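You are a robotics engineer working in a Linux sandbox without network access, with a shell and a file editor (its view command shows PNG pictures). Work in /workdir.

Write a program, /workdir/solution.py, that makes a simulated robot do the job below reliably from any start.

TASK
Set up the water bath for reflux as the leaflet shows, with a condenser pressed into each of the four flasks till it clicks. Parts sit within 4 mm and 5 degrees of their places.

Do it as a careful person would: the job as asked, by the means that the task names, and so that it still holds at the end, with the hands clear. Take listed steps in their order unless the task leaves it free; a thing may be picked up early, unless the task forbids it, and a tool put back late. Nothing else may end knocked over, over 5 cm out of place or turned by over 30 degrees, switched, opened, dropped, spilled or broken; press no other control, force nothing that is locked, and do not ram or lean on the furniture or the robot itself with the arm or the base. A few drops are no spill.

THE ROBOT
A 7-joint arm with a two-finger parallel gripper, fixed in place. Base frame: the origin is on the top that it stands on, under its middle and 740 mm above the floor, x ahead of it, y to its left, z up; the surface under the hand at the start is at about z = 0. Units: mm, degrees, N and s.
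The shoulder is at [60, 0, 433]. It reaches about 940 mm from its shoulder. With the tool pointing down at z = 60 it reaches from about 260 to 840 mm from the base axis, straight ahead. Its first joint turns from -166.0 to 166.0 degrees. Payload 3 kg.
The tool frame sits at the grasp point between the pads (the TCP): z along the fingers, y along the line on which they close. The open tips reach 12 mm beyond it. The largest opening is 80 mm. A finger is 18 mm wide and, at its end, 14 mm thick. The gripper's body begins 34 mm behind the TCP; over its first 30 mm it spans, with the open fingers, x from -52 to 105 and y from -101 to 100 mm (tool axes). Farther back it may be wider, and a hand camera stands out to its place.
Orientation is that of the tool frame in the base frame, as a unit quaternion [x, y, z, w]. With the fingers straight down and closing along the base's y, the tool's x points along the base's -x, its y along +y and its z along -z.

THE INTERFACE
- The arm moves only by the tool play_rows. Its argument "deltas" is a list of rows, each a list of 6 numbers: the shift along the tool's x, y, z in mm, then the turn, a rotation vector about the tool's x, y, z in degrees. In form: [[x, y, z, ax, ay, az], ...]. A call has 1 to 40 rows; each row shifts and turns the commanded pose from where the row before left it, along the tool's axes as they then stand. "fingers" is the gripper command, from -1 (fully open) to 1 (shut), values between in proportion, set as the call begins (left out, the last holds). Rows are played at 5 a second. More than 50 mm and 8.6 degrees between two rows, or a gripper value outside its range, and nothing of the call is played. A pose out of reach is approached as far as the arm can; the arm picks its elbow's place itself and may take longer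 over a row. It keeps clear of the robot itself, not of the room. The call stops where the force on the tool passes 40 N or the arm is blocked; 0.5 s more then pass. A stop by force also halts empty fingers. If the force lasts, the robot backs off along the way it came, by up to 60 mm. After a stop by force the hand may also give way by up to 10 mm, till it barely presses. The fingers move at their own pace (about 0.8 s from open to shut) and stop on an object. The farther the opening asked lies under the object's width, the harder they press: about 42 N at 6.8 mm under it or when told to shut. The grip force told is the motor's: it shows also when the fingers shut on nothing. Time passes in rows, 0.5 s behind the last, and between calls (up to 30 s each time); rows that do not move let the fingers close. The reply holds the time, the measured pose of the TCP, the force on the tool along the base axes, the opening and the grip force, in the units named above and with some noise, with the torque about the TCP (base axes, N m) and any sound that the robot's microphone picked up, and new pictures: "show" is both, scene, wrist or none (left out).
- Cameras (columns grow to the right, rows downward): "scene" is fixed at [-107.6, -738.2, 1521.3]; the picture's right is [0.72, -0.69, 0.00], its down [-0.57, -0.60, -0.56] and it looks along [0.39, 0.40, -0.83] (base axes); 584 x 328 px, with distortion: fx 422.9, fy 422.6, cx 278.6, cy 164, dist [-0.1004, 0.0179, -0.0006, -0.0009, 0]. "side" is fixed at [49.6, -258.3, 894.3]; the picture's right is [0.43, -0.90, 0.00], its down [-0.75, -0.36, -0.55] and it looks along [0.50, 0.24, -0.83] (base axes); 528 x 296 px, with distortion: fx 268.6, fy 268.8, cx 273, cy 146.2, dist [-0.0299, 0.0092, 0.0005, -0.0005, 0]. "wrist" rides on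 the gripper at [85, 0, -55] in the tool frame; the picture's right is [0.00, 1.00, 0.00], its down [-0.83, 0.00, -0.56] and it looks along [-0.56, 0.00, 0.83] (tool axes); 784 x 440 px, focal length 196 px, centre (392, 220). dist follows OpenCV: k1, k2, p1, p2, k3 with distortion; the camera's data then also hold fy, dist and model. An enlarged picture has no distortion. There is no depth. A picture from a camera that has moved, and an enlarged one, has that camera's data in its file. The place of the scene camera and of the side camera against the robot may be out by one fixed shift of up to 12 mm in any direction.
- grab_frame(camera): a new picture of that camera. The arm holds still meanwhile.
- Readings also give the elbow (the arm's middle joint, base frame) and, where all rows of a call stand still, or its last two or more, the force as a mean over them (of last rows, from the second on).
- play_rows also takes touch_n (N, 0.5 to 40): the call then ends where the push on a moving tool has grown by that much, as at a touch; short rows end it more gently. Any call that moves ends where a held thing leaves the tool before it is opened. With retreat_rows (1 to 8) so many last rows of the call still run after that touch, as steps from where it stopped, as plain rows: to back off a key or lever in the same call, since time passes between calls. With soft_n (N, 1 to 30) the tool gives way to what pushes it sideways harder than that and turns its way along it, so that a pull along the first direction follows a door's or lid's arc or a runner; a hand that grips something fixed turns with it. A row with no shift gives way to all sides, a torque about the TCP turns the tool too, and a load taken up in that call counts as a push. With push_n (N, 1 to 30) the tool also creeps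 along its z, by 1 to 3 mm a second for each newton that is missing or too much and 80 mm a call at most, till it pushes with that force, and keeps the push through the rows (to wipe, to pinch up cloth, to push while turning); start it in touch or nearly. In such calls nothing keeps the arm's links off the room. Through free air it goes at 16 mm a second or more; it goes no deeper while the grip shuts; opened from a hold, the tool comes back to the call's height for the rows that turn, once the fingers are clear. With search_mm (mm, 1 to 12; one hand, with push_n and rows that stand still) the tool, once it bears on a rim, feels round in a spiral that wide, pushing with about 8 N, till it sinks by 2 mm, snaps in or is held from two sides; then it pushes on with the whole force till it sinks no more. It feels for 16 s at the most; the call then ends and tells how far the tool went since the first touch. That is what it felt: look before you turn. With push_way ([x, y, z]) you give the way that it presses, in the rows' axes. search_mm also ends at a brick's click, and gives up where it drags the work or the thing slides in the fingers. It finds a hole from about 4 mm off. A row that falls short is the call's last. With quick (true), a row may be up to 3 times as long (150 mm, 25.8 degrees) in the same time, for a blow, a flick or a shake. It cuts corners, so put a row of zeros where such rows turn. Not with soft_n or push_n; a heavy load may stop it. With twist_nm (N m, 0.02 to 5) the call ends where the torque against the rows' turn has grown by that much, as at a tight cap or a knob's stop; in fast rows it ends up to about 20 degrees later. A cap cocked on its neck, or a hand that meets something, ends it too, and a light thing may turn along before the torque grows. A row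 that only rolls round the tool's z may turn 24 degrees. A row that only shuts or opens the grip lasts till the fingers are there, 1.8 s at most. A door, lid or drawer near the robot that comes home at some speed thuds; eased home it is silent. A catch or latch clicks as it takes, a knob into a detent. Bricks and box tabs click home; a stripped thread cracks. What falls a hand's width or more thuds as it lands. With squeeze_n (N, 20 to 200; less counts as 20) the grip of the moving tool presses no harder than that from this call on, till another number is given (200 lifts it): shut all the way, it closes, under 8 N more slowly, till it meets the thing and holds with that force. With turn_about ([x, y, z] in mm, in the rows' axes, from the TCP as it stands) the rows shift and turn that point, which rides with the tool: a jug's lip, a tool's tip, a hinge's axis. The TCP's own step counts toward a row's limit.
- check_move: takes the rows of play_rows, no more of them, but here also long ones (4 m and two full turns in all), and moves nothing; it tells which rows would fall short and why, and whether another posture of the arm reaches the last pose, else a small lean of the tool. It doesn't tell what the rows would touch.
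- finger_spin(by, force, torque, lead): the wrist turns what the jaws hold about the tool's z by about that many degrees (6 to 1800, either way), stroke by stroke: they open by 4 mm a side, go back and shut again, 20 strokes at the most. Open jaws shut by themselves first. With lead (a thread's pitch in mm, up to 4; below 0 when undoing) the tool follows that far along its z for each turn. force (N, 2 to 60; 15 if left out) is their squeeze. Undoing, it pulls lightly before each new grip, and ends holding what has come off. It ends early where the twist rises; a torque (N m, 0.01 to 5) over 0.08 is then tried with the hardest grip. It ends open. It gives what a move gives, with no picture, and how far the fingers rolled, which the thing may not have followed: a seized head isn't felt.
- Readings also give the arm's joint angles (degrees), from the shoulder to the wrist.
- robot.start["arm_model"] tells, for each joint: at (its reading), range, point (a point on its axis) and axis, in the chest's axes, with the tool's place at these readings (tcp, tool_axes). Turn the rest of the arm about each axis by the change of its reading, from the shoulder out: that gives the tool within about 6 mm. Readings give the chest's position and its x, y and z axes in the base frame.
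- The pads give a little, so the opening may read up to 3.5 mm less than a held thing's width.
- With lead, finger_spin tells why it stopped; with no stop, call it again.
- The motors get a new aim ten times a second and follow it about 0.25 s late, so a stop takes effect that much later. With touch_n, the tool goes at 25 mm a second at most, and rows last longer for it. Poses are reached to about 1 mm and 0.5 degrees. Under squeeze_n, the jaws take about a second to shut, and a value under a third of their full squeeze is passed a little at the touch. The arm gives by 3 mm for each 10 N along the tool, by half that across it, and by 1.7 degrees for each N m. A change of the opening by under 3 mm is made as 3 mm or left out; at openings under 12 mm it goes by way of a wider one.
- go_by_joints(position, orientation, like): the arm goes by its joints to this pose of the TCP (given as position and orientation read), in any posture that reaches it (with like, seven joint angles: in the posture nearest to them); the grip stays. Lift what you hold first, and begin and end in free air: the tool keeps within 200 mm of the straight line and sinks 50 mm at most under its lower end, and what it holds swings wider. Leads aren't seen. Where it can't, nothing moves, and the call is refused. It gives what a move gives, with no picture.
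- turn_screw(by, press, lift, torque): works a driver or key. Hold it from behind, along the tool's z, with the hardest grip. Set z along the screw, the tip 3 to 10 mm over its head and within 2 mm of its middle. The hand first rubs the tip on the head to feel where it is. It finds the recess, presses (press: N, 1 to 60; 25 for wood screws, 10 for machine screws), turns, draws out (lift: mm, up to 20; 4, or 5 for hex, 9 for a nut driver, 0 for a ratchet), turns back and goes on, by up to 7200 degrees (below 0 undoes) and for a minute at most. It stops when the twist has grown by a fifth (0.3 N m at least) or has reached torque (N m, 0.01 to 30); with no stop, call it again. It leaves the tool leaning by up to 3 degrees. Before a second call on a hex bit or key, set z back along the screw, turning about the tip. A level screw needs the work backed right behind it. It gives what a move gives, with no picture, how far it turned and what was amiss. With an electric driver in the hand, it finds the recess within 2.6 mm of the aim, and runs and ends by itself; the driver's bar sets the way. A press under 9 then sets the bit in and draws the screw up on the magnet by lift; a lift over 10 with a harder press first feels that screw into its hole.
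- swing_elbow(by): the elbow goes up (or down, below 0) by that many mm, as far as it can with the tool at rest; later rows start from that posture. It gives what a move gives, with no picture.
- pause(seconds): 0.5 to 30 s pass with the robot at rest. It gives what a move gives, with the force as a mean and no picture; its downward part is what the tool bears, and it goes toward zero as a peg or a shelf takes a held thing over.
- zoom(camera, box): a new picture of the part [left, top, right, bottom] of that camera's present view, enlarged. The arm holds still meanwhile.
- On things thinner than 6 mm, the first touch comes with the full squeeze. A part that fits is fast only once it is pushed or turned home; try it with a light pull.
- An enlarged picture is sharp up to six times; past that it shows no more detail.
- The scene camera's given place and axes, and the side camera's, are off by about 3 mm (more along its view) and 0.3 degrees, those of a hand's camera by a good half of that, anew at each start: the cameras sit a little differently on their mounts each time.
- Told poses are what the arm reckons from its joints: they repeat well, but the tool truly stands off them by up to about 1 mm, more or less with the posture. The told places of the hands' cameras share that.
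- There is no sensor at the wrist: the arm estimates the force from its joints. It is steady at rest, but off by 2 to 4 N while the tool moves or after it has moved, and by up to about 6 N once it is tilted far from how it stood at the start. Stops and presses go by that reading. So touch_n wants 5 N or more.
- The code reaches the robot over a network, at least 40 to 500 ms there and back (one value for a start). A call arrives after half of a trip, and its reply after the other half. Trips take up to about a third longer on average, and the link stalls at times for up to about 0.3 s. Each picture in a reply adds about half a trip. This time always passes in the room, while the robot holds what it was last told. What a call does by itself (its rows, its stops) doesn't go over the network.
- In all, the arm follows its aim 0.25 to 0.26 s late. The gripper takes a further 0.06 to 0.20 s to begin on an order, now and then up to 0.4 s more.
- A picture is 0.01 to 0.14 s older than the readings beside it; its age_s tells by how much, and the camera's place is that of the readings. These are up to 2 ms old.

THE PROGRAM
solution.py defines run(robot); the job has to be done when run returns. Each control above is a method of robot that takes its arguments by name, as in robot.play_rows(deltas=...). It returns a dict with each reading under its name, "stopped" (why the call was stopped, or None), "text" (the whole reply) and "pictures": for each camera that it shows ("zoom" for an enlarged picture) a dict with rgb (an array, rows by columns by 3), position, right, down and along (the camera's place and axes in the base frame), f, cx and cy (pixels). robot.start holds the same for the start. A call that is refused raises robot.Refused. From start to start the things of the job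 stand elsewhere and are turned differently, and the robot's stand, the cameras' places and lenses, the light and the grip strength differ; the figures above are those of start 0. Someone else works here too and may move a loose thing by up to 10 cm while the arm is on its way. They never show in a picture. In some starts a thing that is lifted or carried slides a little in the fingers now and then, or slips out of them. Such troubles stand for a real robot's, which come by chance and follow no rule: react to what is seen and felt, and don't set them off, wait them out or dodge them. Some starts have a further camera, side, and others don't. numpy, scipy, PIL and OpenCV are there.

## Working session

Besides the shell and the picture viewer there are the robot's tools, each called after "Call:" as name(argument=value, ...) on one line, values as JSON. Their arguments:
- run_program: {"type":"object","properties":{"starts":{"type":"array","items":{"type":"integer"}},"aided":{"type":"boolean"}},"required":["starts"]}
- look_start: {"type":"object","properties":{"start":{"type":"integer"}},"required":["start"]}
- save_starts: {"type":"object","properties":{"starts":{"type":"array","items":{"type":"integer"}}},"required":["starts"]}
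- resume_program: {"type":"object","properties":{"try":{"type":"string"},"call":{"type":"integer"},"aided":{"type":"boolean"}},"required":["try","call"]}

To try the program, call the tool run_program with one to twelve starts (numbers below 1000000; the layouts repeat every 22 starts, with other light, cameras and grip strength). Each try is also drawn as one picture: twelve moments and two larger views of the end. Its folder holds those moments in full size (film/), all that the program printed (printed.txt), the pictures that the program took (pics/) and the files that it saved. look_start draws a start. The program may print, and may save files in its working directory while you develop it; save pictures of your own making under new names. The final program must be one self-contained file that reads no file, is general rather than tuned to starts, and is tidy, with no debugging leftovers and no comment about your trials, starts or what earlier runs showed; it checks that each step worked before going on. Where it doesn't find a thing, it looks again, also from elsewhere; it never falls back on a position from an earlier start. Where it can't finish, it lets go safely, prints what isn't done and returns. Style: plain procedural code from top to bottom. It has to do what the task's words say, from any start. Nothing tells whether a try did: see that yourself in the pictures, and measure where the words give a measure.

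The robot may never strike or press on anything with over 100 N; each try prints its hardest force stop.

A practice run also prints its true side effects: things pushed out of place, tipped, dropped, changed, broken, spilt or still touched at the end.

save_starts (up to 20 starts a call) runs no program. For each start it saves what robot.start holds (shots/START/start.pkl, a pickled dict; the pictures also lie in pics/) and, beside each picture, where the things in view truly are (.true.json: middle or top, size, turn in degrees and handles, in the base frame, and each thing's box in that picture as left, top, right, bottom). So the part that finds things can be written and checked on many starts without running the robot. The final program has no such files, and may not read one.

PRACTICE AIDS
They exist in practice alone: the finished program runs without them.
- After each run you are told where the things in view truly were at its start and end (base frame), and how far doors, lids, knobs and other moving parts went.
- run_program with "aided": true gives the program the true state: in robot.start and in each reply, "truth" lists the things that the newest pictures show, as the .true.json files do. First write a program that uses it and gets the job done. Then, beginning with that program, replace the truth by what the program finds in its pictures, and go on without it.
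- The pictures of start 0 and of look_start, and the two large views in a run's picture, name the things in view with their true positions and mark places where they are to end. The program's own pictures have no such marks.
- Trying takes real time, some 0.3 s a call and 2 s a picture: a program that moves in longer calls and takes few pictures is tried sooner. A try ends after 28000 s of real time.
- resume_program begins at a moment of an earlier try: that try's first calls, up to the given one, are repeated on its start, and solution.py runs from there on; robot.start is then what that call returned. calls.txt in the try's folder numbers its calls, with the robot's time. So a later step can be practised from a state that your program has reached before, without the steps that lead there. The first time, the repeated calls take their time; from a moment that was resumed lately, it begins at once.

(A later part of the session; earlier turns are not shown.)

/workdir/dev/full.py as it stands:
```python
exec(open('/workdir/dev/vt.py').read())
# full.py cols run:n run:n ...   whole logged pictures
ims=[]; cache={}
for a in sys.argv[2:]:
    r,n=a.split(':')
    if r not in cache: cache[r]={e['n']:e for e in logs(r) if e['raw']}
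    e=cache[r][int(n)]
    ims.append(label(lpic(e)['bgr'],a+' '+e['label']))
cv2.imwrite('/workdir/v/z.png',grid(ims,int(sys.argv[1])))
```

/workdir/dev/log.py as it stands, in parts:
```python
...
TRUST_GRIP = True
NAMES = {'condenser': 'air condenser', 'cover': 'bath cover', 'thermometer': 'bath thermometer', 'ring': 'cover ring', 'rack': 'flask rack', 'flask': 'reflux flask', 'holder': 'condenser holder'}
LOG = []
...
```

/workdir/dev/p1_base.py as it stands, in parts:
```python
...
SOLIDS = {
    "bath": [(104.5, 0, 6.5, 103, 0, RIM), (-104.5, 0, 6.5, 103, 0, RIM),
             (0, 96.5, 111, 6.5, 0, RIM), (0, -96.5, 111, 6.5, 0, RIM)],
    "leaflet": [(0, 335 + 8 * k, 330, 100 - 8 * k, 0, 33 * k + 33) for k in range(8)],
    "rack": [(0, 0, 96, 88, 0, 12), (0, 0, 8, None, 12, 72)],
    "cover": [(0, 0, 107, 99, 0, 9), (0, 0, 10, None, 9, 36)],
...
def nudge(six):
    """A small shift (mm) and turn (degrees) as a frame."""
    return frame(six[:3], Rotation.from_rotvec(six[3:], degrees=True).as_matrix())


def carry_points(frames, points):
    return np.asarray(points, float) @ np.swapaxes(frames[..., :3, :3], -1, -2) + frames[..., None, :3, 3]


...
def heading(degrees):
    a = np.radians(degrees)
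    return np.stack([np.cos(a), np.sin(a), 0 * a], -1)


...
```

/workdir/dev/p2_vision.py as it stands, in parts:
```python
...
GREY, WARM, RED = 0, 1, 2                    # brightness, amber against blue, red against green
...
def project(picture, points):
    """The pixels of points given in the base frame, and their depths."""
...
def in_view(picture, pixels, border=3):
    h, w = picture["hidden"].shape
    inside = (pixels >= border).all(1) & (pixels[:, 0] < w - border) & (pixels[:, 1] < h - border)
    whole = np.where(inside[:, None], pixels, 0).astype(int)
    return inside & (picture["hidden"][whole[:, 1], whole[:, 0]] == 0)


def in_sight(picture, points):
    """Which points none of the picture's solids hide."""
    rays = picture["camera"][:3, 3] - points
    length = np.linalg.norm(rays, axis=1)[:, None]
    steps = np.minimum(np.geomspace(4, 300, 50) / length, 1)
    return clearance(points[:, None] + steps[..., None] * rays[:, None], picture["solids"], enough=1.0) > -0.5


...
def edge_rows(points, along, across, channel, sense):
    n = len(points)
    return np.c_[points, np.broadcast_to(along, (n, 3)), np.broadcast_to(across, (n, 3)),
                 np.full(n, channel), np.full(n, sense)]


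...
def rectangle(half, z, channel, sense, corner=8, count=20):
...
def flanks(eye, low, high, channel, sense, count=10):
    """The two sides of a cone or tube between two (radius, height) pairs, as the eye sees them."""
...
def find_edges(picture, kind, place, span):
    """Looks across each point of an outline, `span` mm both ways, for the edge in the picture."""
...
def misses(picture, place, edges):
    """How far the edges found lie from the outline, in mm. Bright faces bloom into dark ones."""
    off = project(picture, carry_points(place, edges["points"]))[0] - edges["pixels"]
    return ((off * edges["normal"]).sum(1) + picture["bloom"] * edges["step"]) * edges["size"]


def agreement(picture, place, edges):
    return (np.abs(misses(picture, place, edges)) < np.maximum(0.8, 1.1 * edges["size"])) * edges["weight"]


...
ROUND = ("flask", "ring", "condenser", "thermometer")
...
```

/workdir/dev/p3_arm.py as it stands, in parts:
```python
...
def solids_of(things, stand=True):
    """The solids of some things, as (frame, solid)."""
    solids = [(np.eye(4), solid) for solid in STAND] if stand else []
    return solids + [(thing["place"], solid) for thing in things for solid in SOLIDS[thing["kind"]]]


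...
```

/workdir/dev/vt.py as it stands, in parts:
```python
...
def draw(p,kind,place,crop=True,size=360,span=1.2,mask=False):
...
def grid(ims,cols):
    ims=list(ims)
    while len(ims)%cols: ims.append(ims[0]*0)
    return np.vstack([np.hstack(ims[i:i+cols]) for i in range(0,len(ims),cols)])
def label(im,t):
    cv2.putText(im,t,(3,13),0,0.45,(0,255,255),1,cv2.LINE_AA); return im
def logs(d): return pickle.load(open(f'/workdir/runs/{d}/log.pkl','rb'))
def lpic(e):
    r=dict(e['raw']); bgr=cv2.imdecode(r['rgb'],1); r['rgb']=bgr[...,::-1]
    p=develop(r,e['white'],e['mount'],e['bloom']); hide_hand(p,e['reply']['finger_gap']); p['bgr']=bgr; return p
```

View /workdir/v/z1.png

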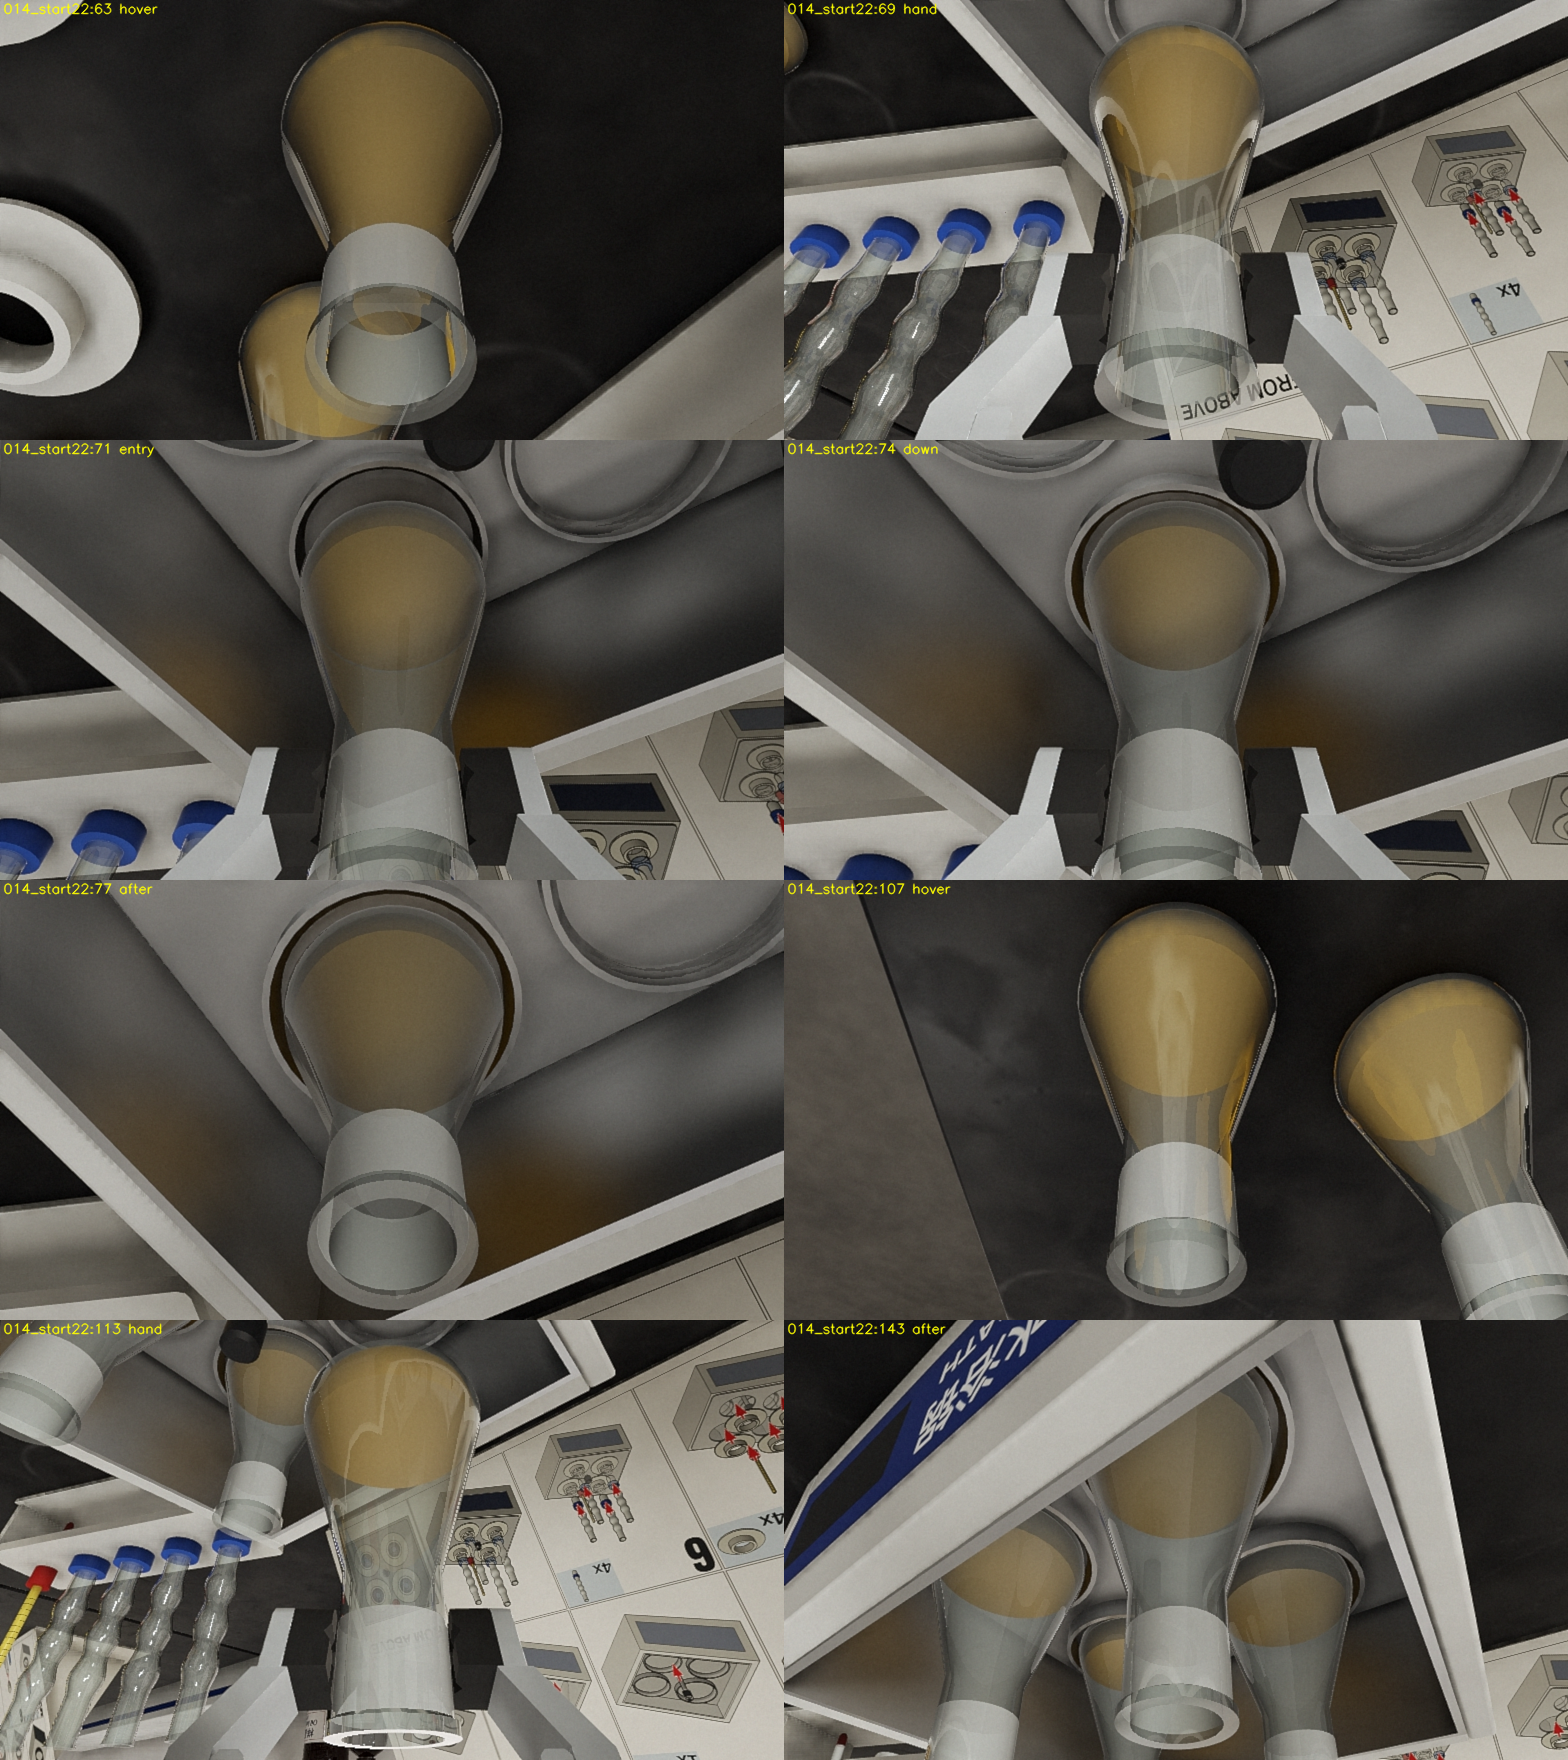

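View /workdir/v/z2.png

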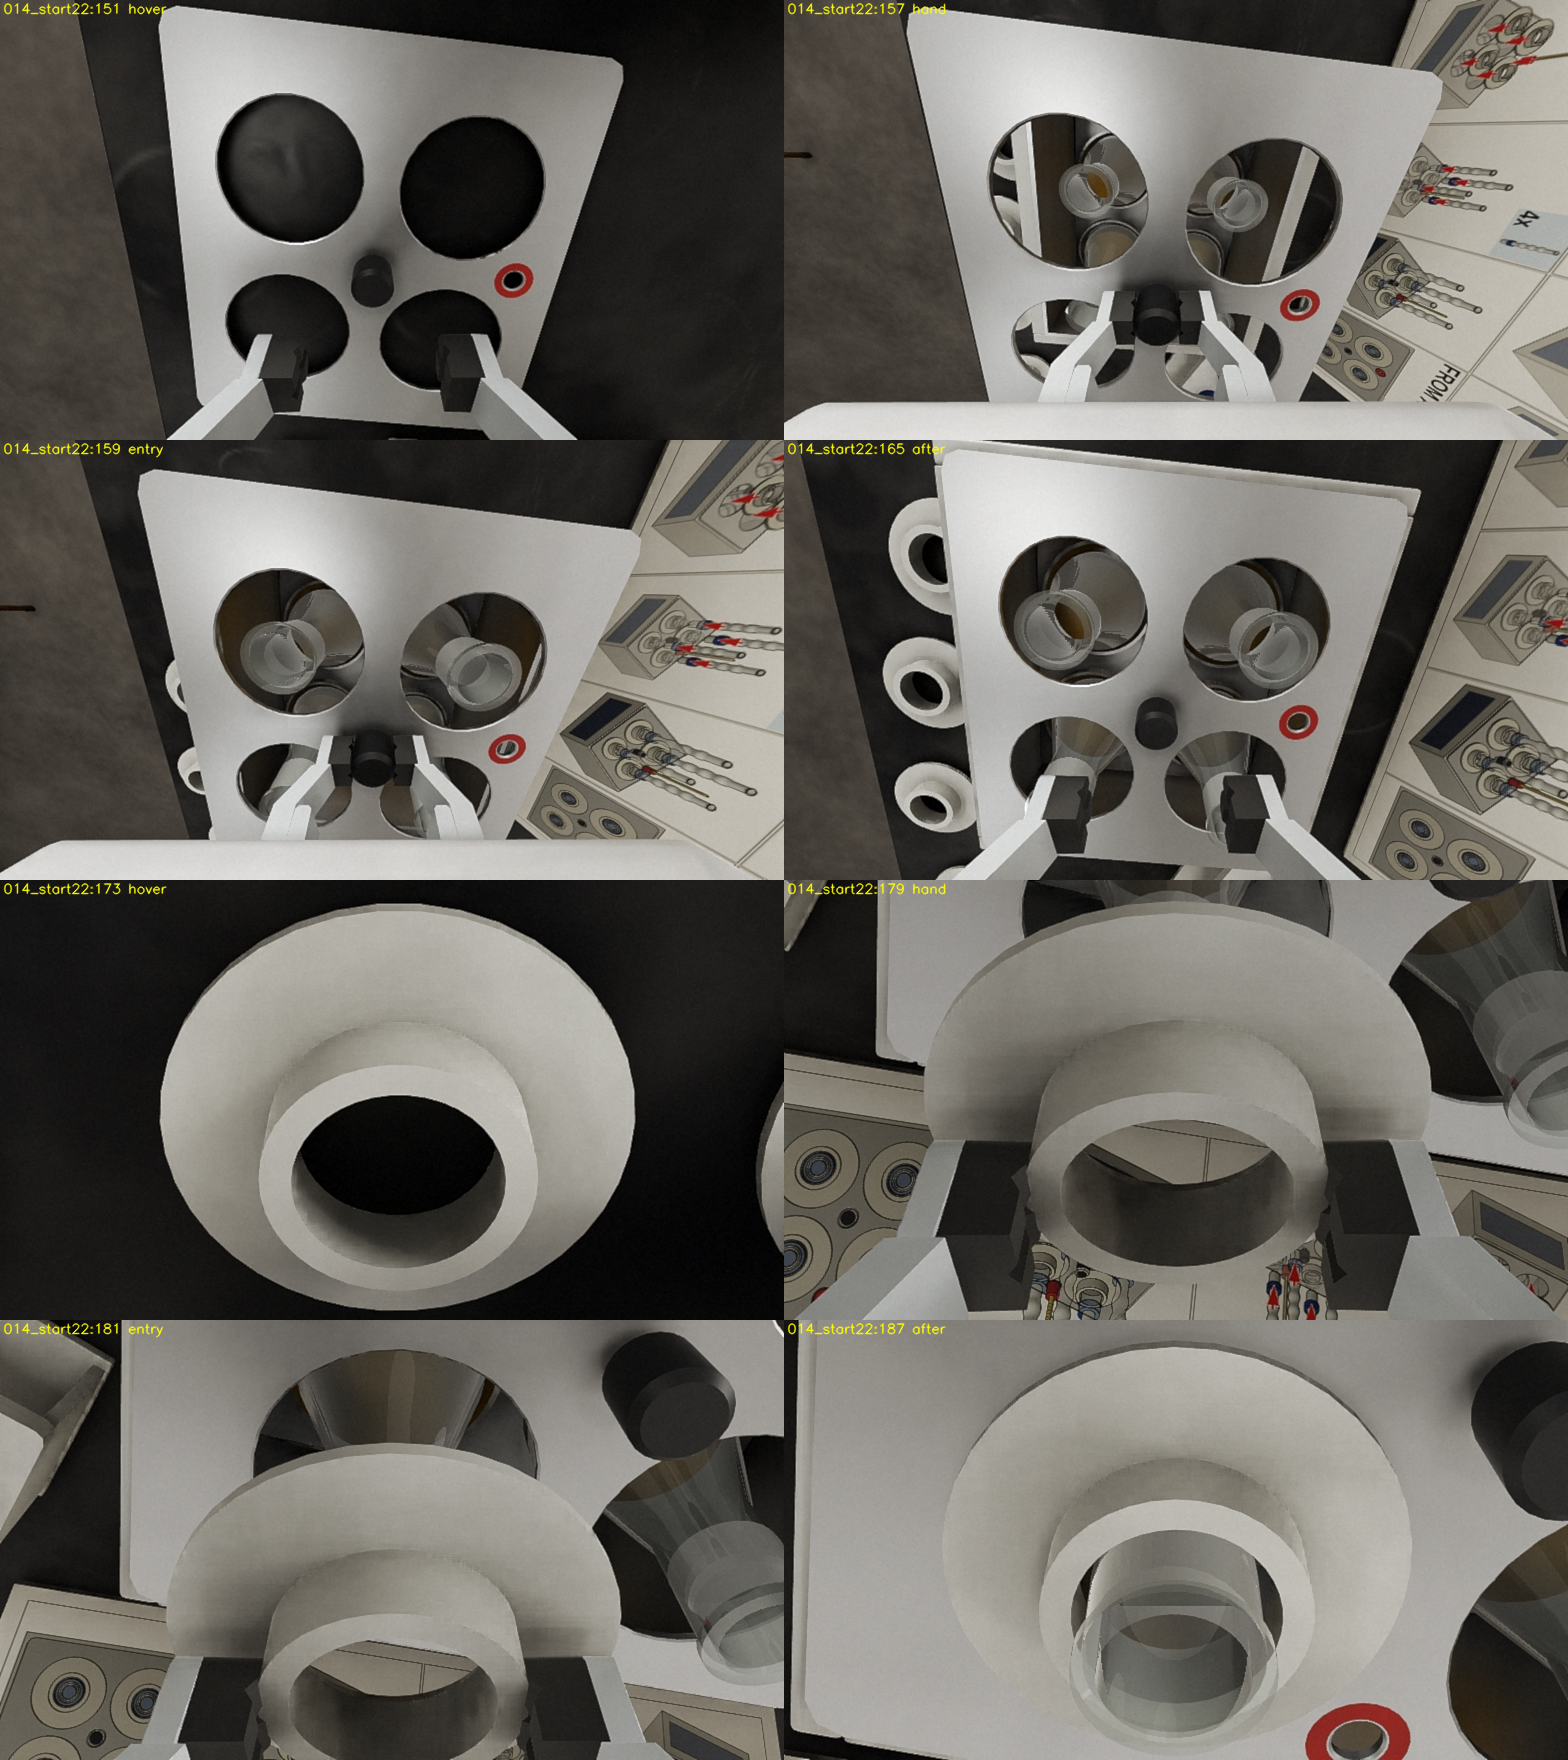

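```bash
cd /workdir; grep -h -e conden -e thermo runs/013_start5/log.txt runs/011_start5/log.txt | cut -c1-170 | head -24; rm -f v/z.png; python3 dev/full.py 2 014_start40:271 014_start40:277 014_start40:279 014_start40:285 014_start40:293 014_start40:159 014_start40:162 014_start40:165
```

```text
grep: runs/013_start5/log.txt: No such file or directory
grep: runs/011_start5/log.txt: No such file or directory
Traceback (most recent call last):
  File "/workdir/dev/full.py", line 7, in <module>
    e=cache[r][int(n)]
      ~~~~~~~~^^^^^^^^
KeyError: 165
```

View /workdir/v/z.png

```text
The path /workdir/v/z.png does not exist. Please provide a valid path.
```

```bash
cd /workdir; ls runs/013_start5 runs/011_start5 | head -30; grep -h -e conden -e thermo runs/013_start5/printed.txt | cut -c1-170 | head -14; grep after runs/014_start40/log.txt | cut -c1-170
```

```text
runs/011_start5:
calls.txt
film
film.png
log.pkl
pics
printed.txt
solution.py

runs/013_start5:
calls.txt
film
film.png
log.pkl
pics
printed.txt
solution.py
266  394s hover thermometer true[861, 130, 101] tilt0 err[-0.6, -2.0, -0.5] lean 0.0 moved[-0.6, 0.5, 0.0] score=0.93 shown=1.0
269  399s grip thermometer true[861, 130, 101] tilt0 err[-0.6, -1.9, -0.5] lean 0.0 gap 6.7 F[0.0, -1.0, 1.0] lag[-0.6, 0.3, 0.6]
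272  407s hand thermometer true[510, 156, 217] tilt0 err[-0.1, -1.0, -2.1] lean 0.2 moved[0.5, 0.2, -1.8] score=0.92 shown=0.88
274  408s entry thermometer true[510, 155, 210] tilt0 err[-0.5, -0.7, 0.1] lean 0.5 togoal[1.2, -0.1, 63.6] gap 6.7 F[1.0, -0.0, 1.0] lag[-0.1, 0.1, -0.5]
277  414s down thermometer true[510, 156, 148] tilt0 err[-1.0, -1.0, -0.5] lean 0.2 togoal[-0.4, 0.4, 1.0] gap 6.4 F[0.0, -2.0, 1.0] lag[0.0, 0.0, 0.0] text=TOUCH
280  417s after thermometer true[509, 156, 148] tilt0 err[-1.7, -2.3, -1.5] lean 0.0 moved[-1.5, -1.1, 0.0] togoal[-1.9, -0.8, 0.0] score=0.81 shown=1.0
288  428s hover condenser true[668, 197, 124] tilt0 err[-0.5, -2.6, 0.0] lean 0.0 moved[2.2, -1.0, 0.0] score=1.0 shown=0.31
291  432s grip condenser true[668, 197, 124] tilt0 err[-0.5, -2.8, 0.1] lean 0.1 gap 20.0 F[2.0, -1.0, 4.0] lag[0.2, -0.8, -0.1]
294  437s hand condenser true[553, 124, 247] tilt1 err[-0.3, -1.4, -2.4] lean 0.2 moved[-0.5, 0.5, -2.1] score=0.97 shown=1.0
296  438s entry condenser true[553, 124, 241] tilt1 err[0.1, -1.7, -0.6] lean 0.2 togoal[-0.1, 0.1, 38.4] gap 20.0 F[1.0, -1.0, 1.0] lag[0.1, -0.4, 0.4]
299  443s down condenser true[554, 124, 203] tilt1 err[0.1, -1.7, 0.1] lean 0.2 togoal[1.4, -0.1, 1.1] gap 20.0 F[-0.0, -1.0, 2.0] lag[0.0, 0.0, 0.0] text=TOUCH
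301  446s press condenser true[556, 124, 202] tilt0 err[-1.9, -1.7, 1.1] gap 20.0 F[-1.0, -2.0, 30.0] lag[0.0, 0.0, 0.0] text=time: 446.3
304  450s after condenser true[556, 124, 202] tilt0 err[-1.0, -1.6, 0.0] lean 0.0 moved[0.5, 0.2, 0.0] togoal[1.9, 0.1, 0.0] score=0.85 shown=1.0
312  461s hover condenser true[715, 180, 124] tilt0 err[-1.1, -1.2, 0.0] lean 0.0 moved[-0.6, 0.1, 0.0] score=0.81 shown=1.0
 52   81s after rack true[306, 418, 62] tilt0 err[0.8, -1.1, -0.0] yawerr 0.2 lean 0.0 moved[1.4, -0.2, 0.0] togoal[1.9, -0.4, 0.0] score=0.42 shown=0.99
 74  112s after flask true[305, 481, 85] tilt0 err[2.6, -5.7, 0.0] lean 0.0 moved[1.8, -4.7, 0.0] togoal[2.8, -4.2, 0.0] score=0.35 shown=1.0
 96  142s after flask true[368, 420, 85] tilt0 err[1.6, -2.6, 0.0] lean 0.0 moved[2.0, 0.3, 0.0] togoal[2.4, -0.0, 0.0] score=0.63 shown=1.0
118  175s after flask true[242, 418, 85] tilt0 err[4.2, -2.4, 0.0] lean 0.0 moved[3.0, -2.2, 0.0] togoal[3.5, -1.6, 0.0] score=0.59 shown=1.0
140  210s after flask true[305, 355, 85] tilt0 err[1.5, -0.4, 0.0] lean 0.0 moved[1.0, -0.7, 0.0] togoal[1.4, -0.5, 0.0] score=0.55 shown=0.72
162  245s after cover true[303, 415, 121] tilt2 err[-1.1, 0.2, -4.0] yawerr 0.4 lean 0.0 moved[-3.1, -2.1, 0.0] togoal[-3.1, -2.0, 0.0] score=0.47 shown=0.78
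184  277s after ring true[304, 480, 117] tilt2 err[0.7, 0.4, -2.0] lean 0.0 moved[0.2, 1.2, 0.0] togoal[-0.1, 0.9, 0.0] score=0.7 shown=0.79
212  312s after ring true[366, 417, 117] tilt2 err[0.8, 1.7, -2.0] lean 0.0 moved[-0.4, 1.4, 0.0] togoal[-0.3, 1.3, 0.0] score=0.7 shown=0.78
234  342s after ring true[242, 416, 120] tilt2 err[-0.5, 0.4, -5.0] lean 0.0 moved[-1.1, -1.6, 0.0] togoal[-1.2, -0.7, 0.0] score=0.59 shown=0.79
263  384s after ring true[306, 356, 115] tilt0 err[0.6, -0.2, -0.0] lean 0.0 moved[1.5, -0.1, 0.0] togoal[1.5, 0.7, 0.0] score=0.84 shown=0.76
285  417s after thermometer true[250, 470, 148] tilt0 err[0.3, -0.2, -1.5] lean 0.0 moved[-0.9, -0.6, 0.0] togoal[-0.8, -1.1, 0.0] score=0.82 shown=1.0
```

```bash
cd /workdir; rm -f v/z.png; python3 dev/full.py 2 014_start40:271 014_start40:279 014_start40:293 014_start40:162 013_start5:288 013_start5:296 013_start5:299 013_start5:312
```

```text
(no output)
```

View /workdir/v/z.png

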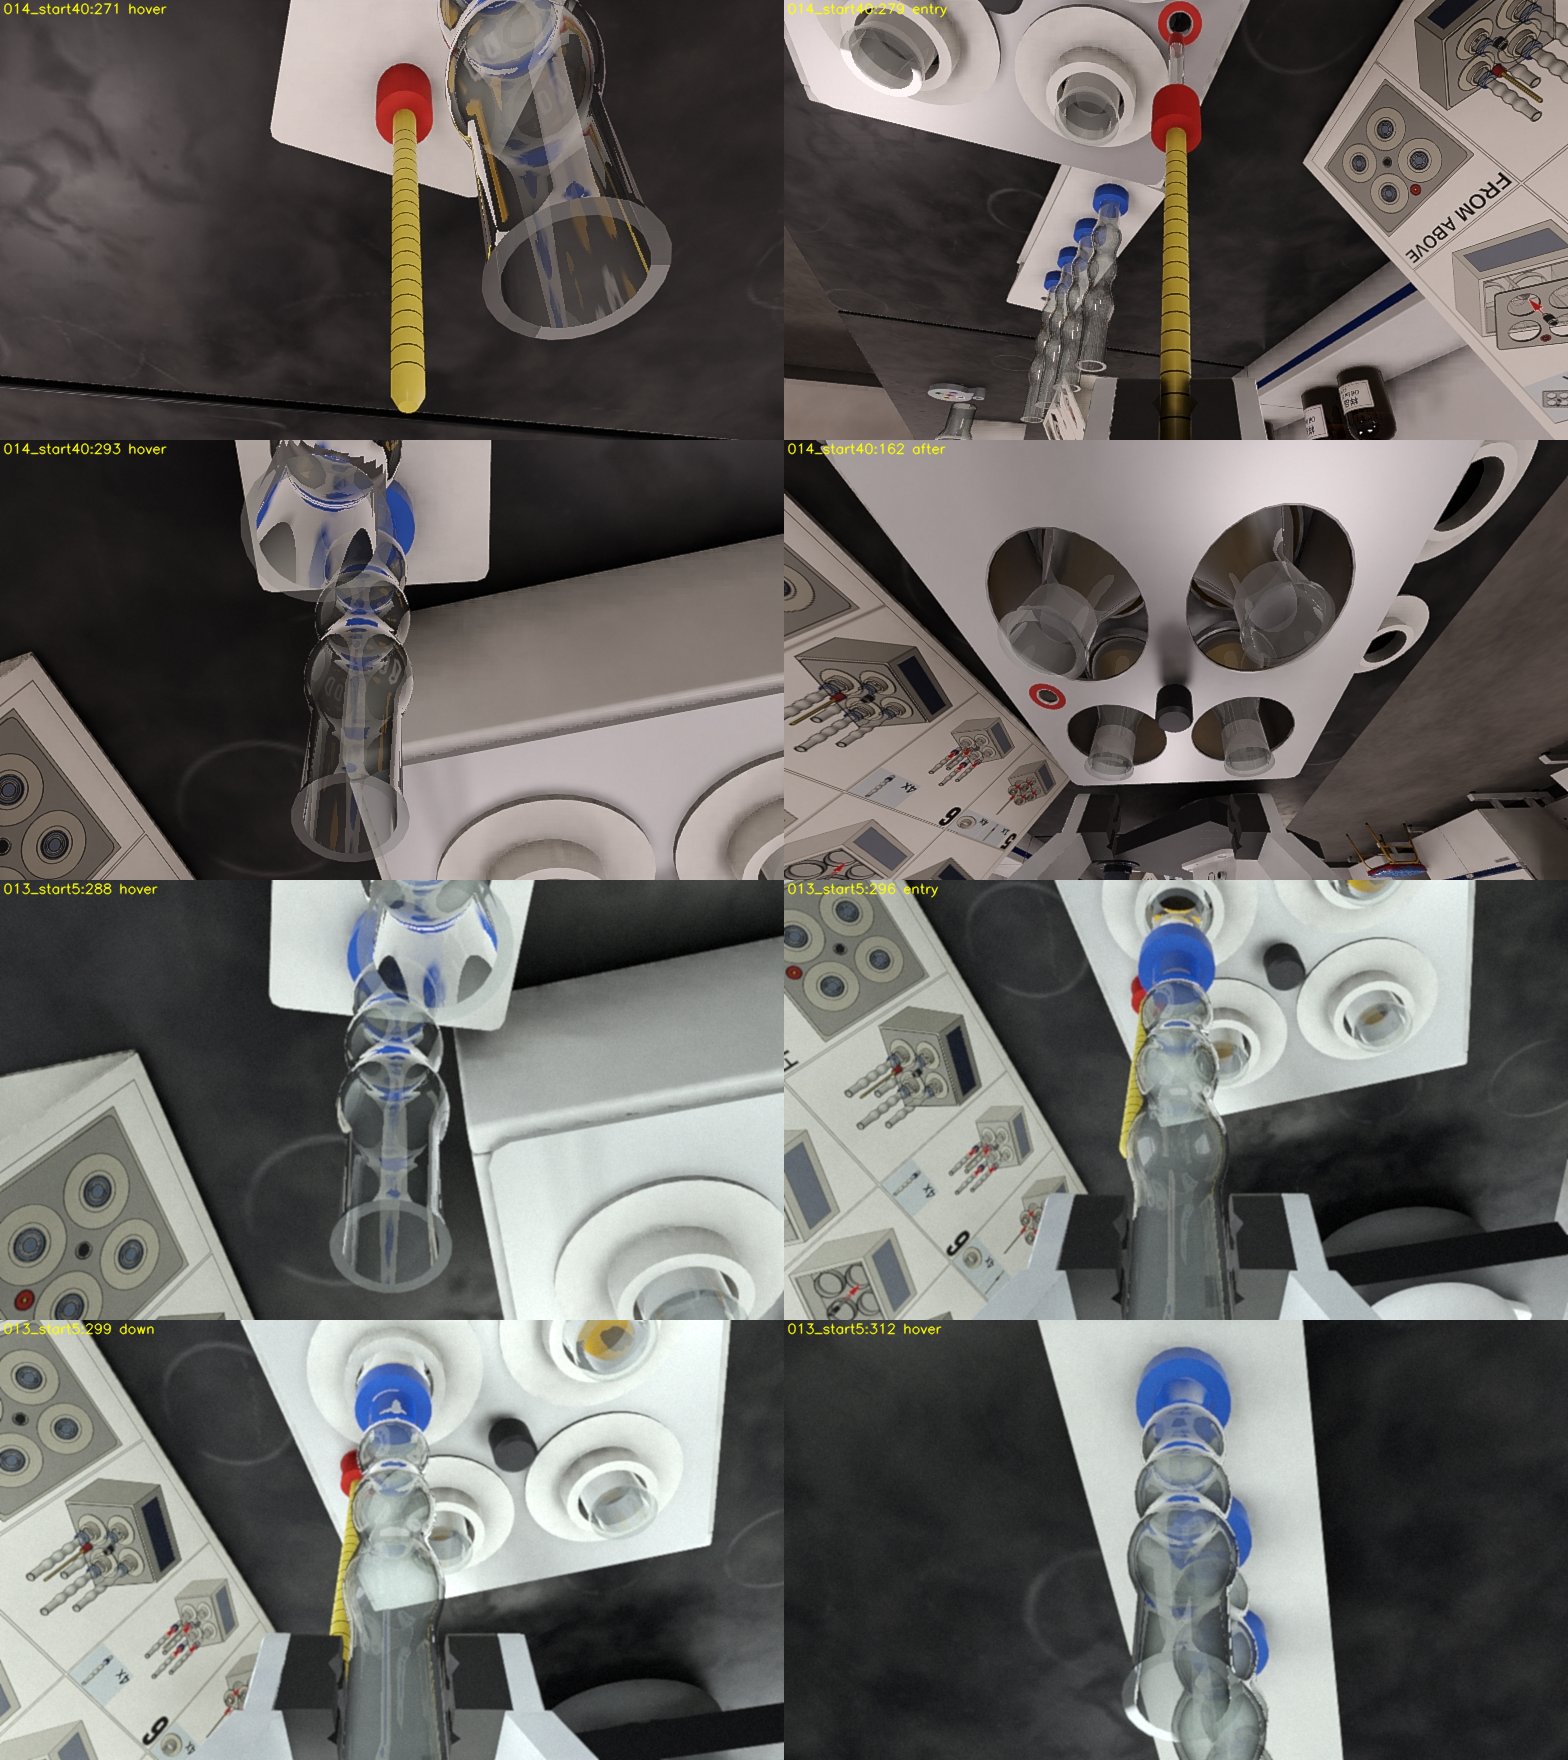

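```bash
cd /workdir; cat > dev/g1.py <<'EOF'
exec(open('/workdir/dev/vt.py').read())
from scipy.optimize import least_squares
from scipy.sparse import lil_matrix
def circle(eye, x, y, z, radius, channel, sense, part="all", count=40):
    out = heading(np.arange(count) * 360.0 / count)
    points = np.array([x, y, z]) + radius * out
    faces = ((eye - np.array([x,y,z]) - 20*out) * out).sum(1) > 0 if False else ((eye - np.array([x,y,z]))*out).sum(1) > R0[0]
    keep = {"all": faces | ~faces, "near": faces, "far": ~faces}[part]
    return edge_rows(points, np.cross([0, 0, 1], out), out, channel, sense)[keep]
R0=[20]
def C(eye,z,r,r0,ch,s,part='all',x=0,y=0,count=40):
    R0[0]=r0; return circle(eye,x,y,z,r,ch,s,part,count)
MODELS={
 'ring':(dict(R=39,zt=8,zb=5,Rc=22,zc=23.3,Rb=17,zl=0.0),lambda e,P:[C(e,P['zb'],P['R'],39,GREY,1,'near'),C(e,P['zt'],P['R'],39,GREY,1,'near'),C(e,P['zt'],P['R'],39,GREY,1,'far'),
    C(e,P['zc'],P['Rc'],22,GREY,1,'near'),C(e,P['zc'],P['Rb'],17,GREY,-1)]),
 'rack':(dict(a=96,b=88,zp=4,s=44,Ri=34,Ro=37,zr=14,Rk=8,zk=72),lambda e,P:[rectangle((P['a'],P['b']),P['zp'],GREY,1)]+
    [C(e,P['zr'],P[r],35,GREY,s,'all',x*P['s'],y*P['s'],24) for x in(-1,1) for y in(-1,1) for r,s in(('Ri',-1),('Ro',1))]),
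 'cover':(dict(a=107,b=99,zp=8,s=44,Rh=35,py=76,Rp=10,zq=8.5,Rq=5,zb=5),lambda e,P:[rectangle((P['a'],P['b']),P['zp'],GREY,1,12,12),C(e,P['zq'],P['Rp'],10,RED,1,'all',0,P['py'],16),C(e,P['zq'],P['Rq'],5,RED,-1,'all',0,P['py'],16)]+
    [C(e,P['zp'],P['Rh'],35,GREY,-1,'near',x*P['s'],y*P['s'],28) for x in(-1,1) for y in(-1,1)]+[C(e,P['zb'],P['Rh'],35,GREY,-1,'far',x*P['s'],y*P['s'],28) for x in(-1,1) for y in(-1,1)]),
 'flask':(dict(Rl=15.5,zl=110,Ri=11.5,Rn=14,zn=86,Rf=29,zf=3,Rs=25,zs=35),lambda e,P:[C(e,P['zl'],P['Rl'],15,GREY,1,'far'),C(e,P['zn'],P['Rn'],14,GREY,1,'near'),flanks(e,(P['Rn'],88),(P['Rn'],103),GREY,1,6),
    C(e,P['zl'],P['Ri'],11,GREY,0),C(e,P['zf'],P['Rf'],30,WARM,1,'near'),C(e,P['zs'],P['Rs'],25,WARM,1,'far')]),
 'condenser':(dict(R=15,zb=26,zt=38,Ro=9.5,zo=176,Ri=7.5),lambda e,P:[C(e,P['zt'],P['R'],15,WARM,-1,'far'),C(e,P['zb'],P['R'],15,WARM,-1,'near'),flanks(e,(P['R'],28),(P['R'],36),WARM,-1,4),
    C(e,P['zo'],P['Ro'],10,GREY,1),C(e,P['zo'],P['Ri'],10,GREY,-1)]),
 'thermometer':(dict(R=9,zb=52,zt=70,Rs=3.5),lambda e,P:[C(e,P['zt'],P['R'],9,RED,1,'far'),C(e,P['zb'],P['R'],9,RED,1,'near'),flanks(e,(P['R'],55),(P['R'],67),RED,1,4),flanks(e,(P['Rs'],90),(P['Rs'],175),WARM,1)]),
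}
kind=sys.argv[1]; P,mk=MODELS[kind]
for a in sys.argv[2:]:
    if '=' in a: k,v=a.split('='); P[k]=float(v)
FIX=[a[1:] for a in sys.argv[2:] if a[0]=='!']
def outline(k,eye): 
    g=mk(eye,P); r=np.vstack(g); outline.g=np.concatenate([np.full(len(x),i) for i,x in enumerate(g)]); return r
NAMES = {'condenser': 'air condenser', 'cover': 'bath cover', 'thermometer': 'bath thermometer', 'ring': 'cover ring', 'rack': 'flask rack', 'flask': 'reflux flask'}
V=[]
for d in sorted(glob.glob('/workdir/runs/01[134]_*/log.pkl')+glob.glob('/workdir/runs/01[5-9]_*/log.pkl')):
    r=d.split('/')[-2]
    for e in logs(r):
        if e['raw'] and e['part'] and e['part']['kind']==kind and e['label'] in('hover','after','entry') and e['truth']:
            tr=e['truth']['things'] if isinstance(e['truth'],dict) else e['truth']
            pl=(e['part']['place'] if e['label']=='after' else e['place']).copy(); top=SOLIDS[kind][-1][5]/2
            t=min([t for t in tr if t['name']==NAMES[kind]],key=lambda t:np.linalg.norm((pl@[0,0,top,1])[:3]-t['centre']))
            if t['tilt']>0 or np.linalg.norm((pl@[0,0,top,1])[:3]-t['centre'])>4: continue
            if e['label']=='after' and kind=='thermometer': pl[2,3]=57
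            p=lpic(e); p['solids']=solids_of([t for t in e['things'] if t['kind']!='leaflet' and not (t['kind']==kind and np.allclose(t['place'],e['part']['place']))])
            V.append(dict(p=p,place=pl,name=f"{r[4:]}:{e['n']} {e['label']}",label=e['label'],t=t,x=np.zeros(3),run=r))
V=V[::max(1,len(V)//45)]
keys=[k for k in P if k not in FIX]; P0=dict(P)
def pose(v,x): return v['place']@nudge([x[0],x[1],0,0,0,x[2]*(kind not in ROUND)])
for span in (3,2,1.2,1.0):
    for v in V:
        pl=pose(v,v['x']); v['eye']=(np.linalg.inv(pl)@v['p']['camera'])[:3,3]
        rows=outline(kind,v['eye']); px,_=project(v['p'],carry_points(pl,rows[:,:3])); v['seen']=in_view(v['p'],px)&in_sight(v['p'],carry_points(pl,rows[:,:3]))
        v['e']=find_edges(v['p'],kind,pl,span); v['g']=outline.g[v['seen']]
    V=[v for v in V if v['e'] is not None]
    def res(z):
        P.update(zip(keys,z[:len(keys)])); out=[]
        for i,v in enumerate(V):
            e=dict(v['e'],points=outline(kind,v['eye'])[v['seen'],:3])
            out.append(misses(v['p'],pose(v,z[len(keys)+3*i:][:3]),e)*e['weight'])
        return np.concatenate(out+[0.05*(z[:len(keys)]-[P0[k] for k in keys]),0.02*z[len(keys):]])
    z=np.r_[[P[k] for k in keys],np.concatenate([v['x'] for v in V])]
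    n=sum(len(v['e']['weight']) for v in V); S=lil_matrix((n+len(z),len(z))); S[:,:len(keys)]=1; o=0
    for i,v in enumerate(V): m=len(v['e']['weight']); S[o:o+m,len(keys)+3*i:len(keys)+3*i+3]=1; o+=m
    for i in range(len(z)): S[n+i,i]=1
    z=least_squares(res,z,jac_sparsity=S,loss='cauchy',f_scale=span*0.2,max_nfev=15,diff_step=None).x; res(z)
    for i,v in enumerate(V): v['x']=z[len(keys)+3*i:][:3]
print(kind,len(V),{k:round(float(x),2) for k,x in P.items()})
for lab in ('hover','entry','after'):
    W=[v for v in V if v['label']==lab]
    if not W: continue
    ag=[(v['g'],agreement(v['p'],pose(v,v['x']),find_edges(v['p'],kind,pose(v,v['x']),1.2))) for v in W]
    ag=[a for a in ag if len(a[0])==len(a[1])]
    g=np.concatenate([a[0] for a in ag]); a=np.concatenate([a[1] for a in ag])
    print(lab,len(W),'agree by group',[round(a[g==i].mean(),2) for i in np.unique(g)])
    print('   shift in tool-yaw frame', np.round(np.mean([ (v['p']['camera'][:3,:3].T@(pose(v,v['x'])-v['place'])[:3,3]) for v in W],0),2), 'sd',np.round(np.std([v['x'] for v in W],0),2))
ims=[label(draw(v['p'],kind,pose(v,v['x']),size=390),v['name']) for v in V[::max(1,len(V)//8)][:8]]
cv2.imwrite('/workdir/v/z.png',grid(ims,4))
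EOF
rm -f v/z.png; time python3 dev/g1.py ring
```

```text
ring 25 {'R': 39.53, 'zt': 8.27, 'zb': 5.59, 'Rc': 21.77, 'zc': 22.11, 'Rb': 16.79, 'zl': 0.0}
hover 10 agree by group [np.float64(1.0), np.float64(1.0), np.float64(1.0), np.float64(0.97), np.float64(1.0)]
   shift in tool-yaw frame [-0.02  0.22  0.16] sd [0.18 0.16 0.  ]
entry 9 agree by group [np.float64(0.68), np.float64(0.68), np.float64(0.63), np.float64(0.62), np.float64(0.7)]
   shift in tool-yaw frame [ 0.08 -0.3  -0.21] sd [0.79 0.53 0.  ]
after 6 agree by group [np.float64(0.86), np.float64(1.0), np.float64(0.3), np.float64(0.98), np.float64(0.98)]
   shift in tool-yaw frame [0.22 0.49 0.36] sd [1.3  0.72 0.  ]
real	0m7.843s
user	0m7.770s
sys	0m0.252s
```

View /workdir/v/z.png

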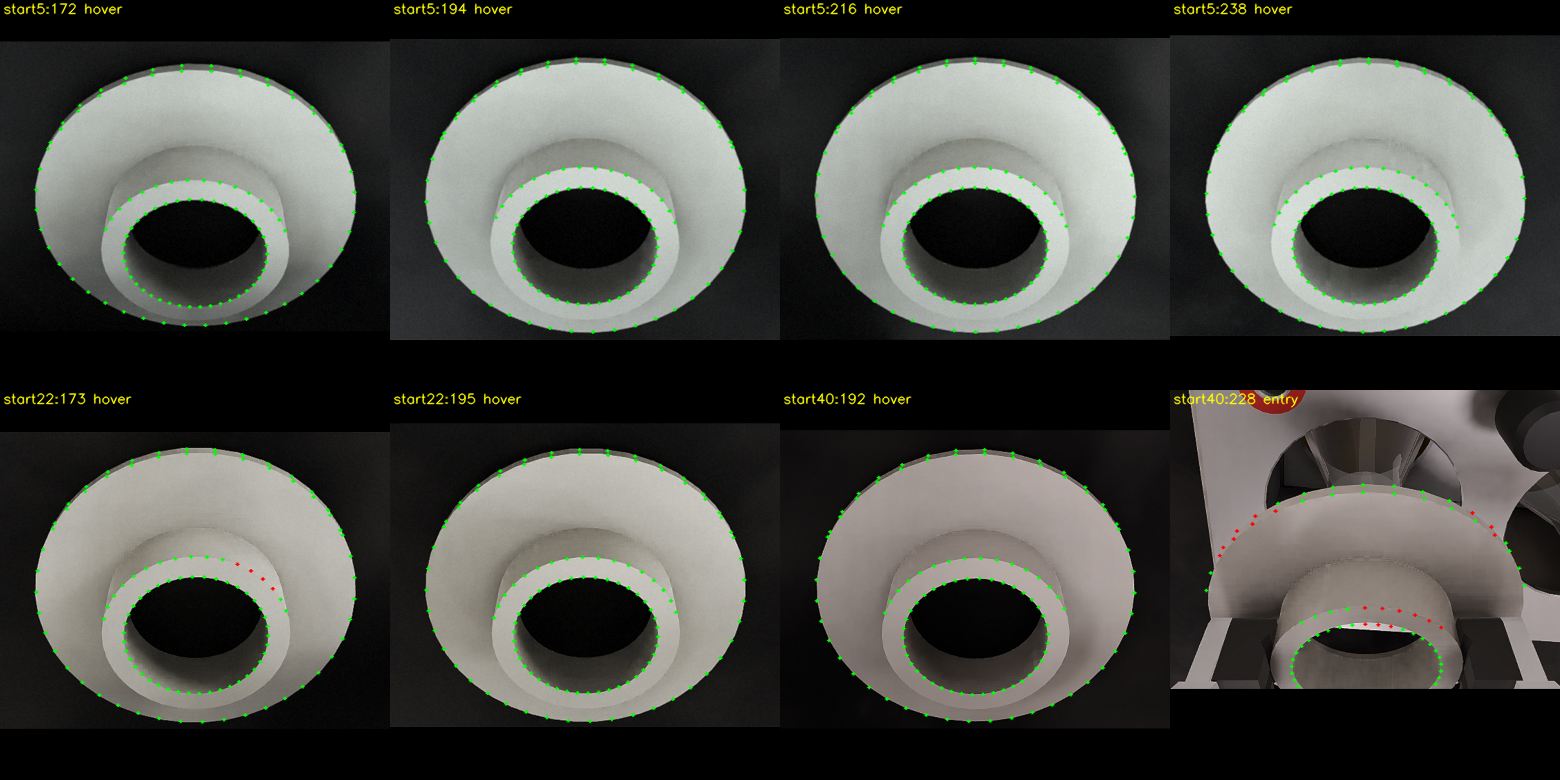

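```bash
cd /workdir; python3 - <<'EOF'
s=open('dev/g1.py').read()
s=s.replace("for a in sys.argv[2:]:\n    if '='","P.update(dz=0.0)\nfor a in sys.argv[2:]:\n    if '='")
s=s.replace("out.append(misses(v['p'],","v['p']['camera']=v['cam']@nudge([0,0,P['dz'],0,0,0]); out.append(misses(v['p'],")
s=s.replace("V.append(dict(p=p,","V.append(dict(p=p,cam=p['camera'].copy(),")
s=s.replace("[round(a[g==i].mean(),2) for","[round(float(a[g==i].mean()),2) for")
open('dev/g1.py','w').write(s)
EOF
python3 dev/g1.py cover '!a' '!b' '!s' ; python3 dev/g1.py cover '!dz' | head -1; cp v/z.png v/z1.png;  python3 dev/g1.py ring R=39 '!R' | head -1; python3 dev/g1.py rack '!a' '!b' '!s';  python3 dev/g1.py rack '!dz' | head -1; python3 -c "
import cv2,numpy as np; cv2.imwrite('v/z.png',np.vstack([cv2.imread('v/z1.png'),cv2.imread('v/z.png')]))"
```

```text
cover 8 {'a': 107.0, 'b': 99.0, 'zp': 8.78, 's': 44.0, 'Rh': 35.29, 'py': 75.97, 'Rp': 10.17, 'zq': 9.05, 'Rq': 6.24, 'zb': 7.98, 'dz': -0.96}
hover 3 agree by group [0.87, 1.0, 1.0, 0.9, 0.84, 1.0, 0.97, 0.91, 1.0, 0.96, 0.98]
   shift in tool-yaw frame [-0.1   0.24  0.24] sd [0.32 0.17 0.01]
entry 3 agree by group [0.87, 1.0, 1.0, 1.0, 0.98, 1.0, 0.86, 1.0, 0.9, 0.86, 1.0]
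   shift in tool-yaw frame [0.19 0.07 0.12] sd [0.08 0.47 0.05]
after 2 agree by group [0.69, 1.0, 1.0, 0.85, 0.85, 0.95, 0.9, 0.97, 0.97, 0.7, 0.9]
   shift in tool-yaw frame [0.39 0.14 0.25] sd [0.28 0.38 0.12]
cover 8 {'a': 106.46, 'b': 98.68, 'zp': 8.39, 's': 43.91, 'Rh': 35.14, 'py': 75.68, 'Rp': 10.13, 'zq': 8.71, 'Rq': 6.21, 'zb': 7.67, 'dz': 0.0}
ring 25 {'R': 39.0, 'zt': 8.42, 'zb': 5.66, 'Rc': 21.5, 'zc': 22.0, 'Rb': 16.6, 'zl': 0.0, 'dz': 1.67}
rack 24 {'a': 96.0, 'b': 88.0, 'zp': 1.45, 's': 44.0, 'Ri': 35.57, 'Ro': 37.36, 'zr': 12.22, 'Rk': 8.0, 'zk': 72.0, 'dz': -0.52}
hover 9 agree by group [0.93, 0.66, 0.5, 0.73, 0.71, 0.86, 0.64, 0.81, 0.74]
   shift in tool-yaw frame [-0.08 -0.08 -0.12] sd [0.51 0.98 0.25]
entry 11 agree by group [0.52, 0.54, 0.46, 0.58, 0.64, 0.61, 0.47, 0.66, 0.56]
   shift in tool-yaw frame [ 0.04  0.02 -0.06] sd [0.61 0.6  0.65]
after 4 agree by group [0.87, 0.78, 0.83, 0.86, 0.84, 0.82, 0.86, 0.92, 0.92]
   shift in tool-yaw frame [ 0.01 -0.21 -0.11] sd [0.72 0.75 0.3 ]
rack 24 {'a': 95.28, 'b': 87.28, 'zp': 2.3, 's': 43.94, 'Ri': 35.45, 'Ro': 37.26, 'zr': 12.28, 'Rk': 8.0, 'zk': 72.0, 'dz': 0.0}
```

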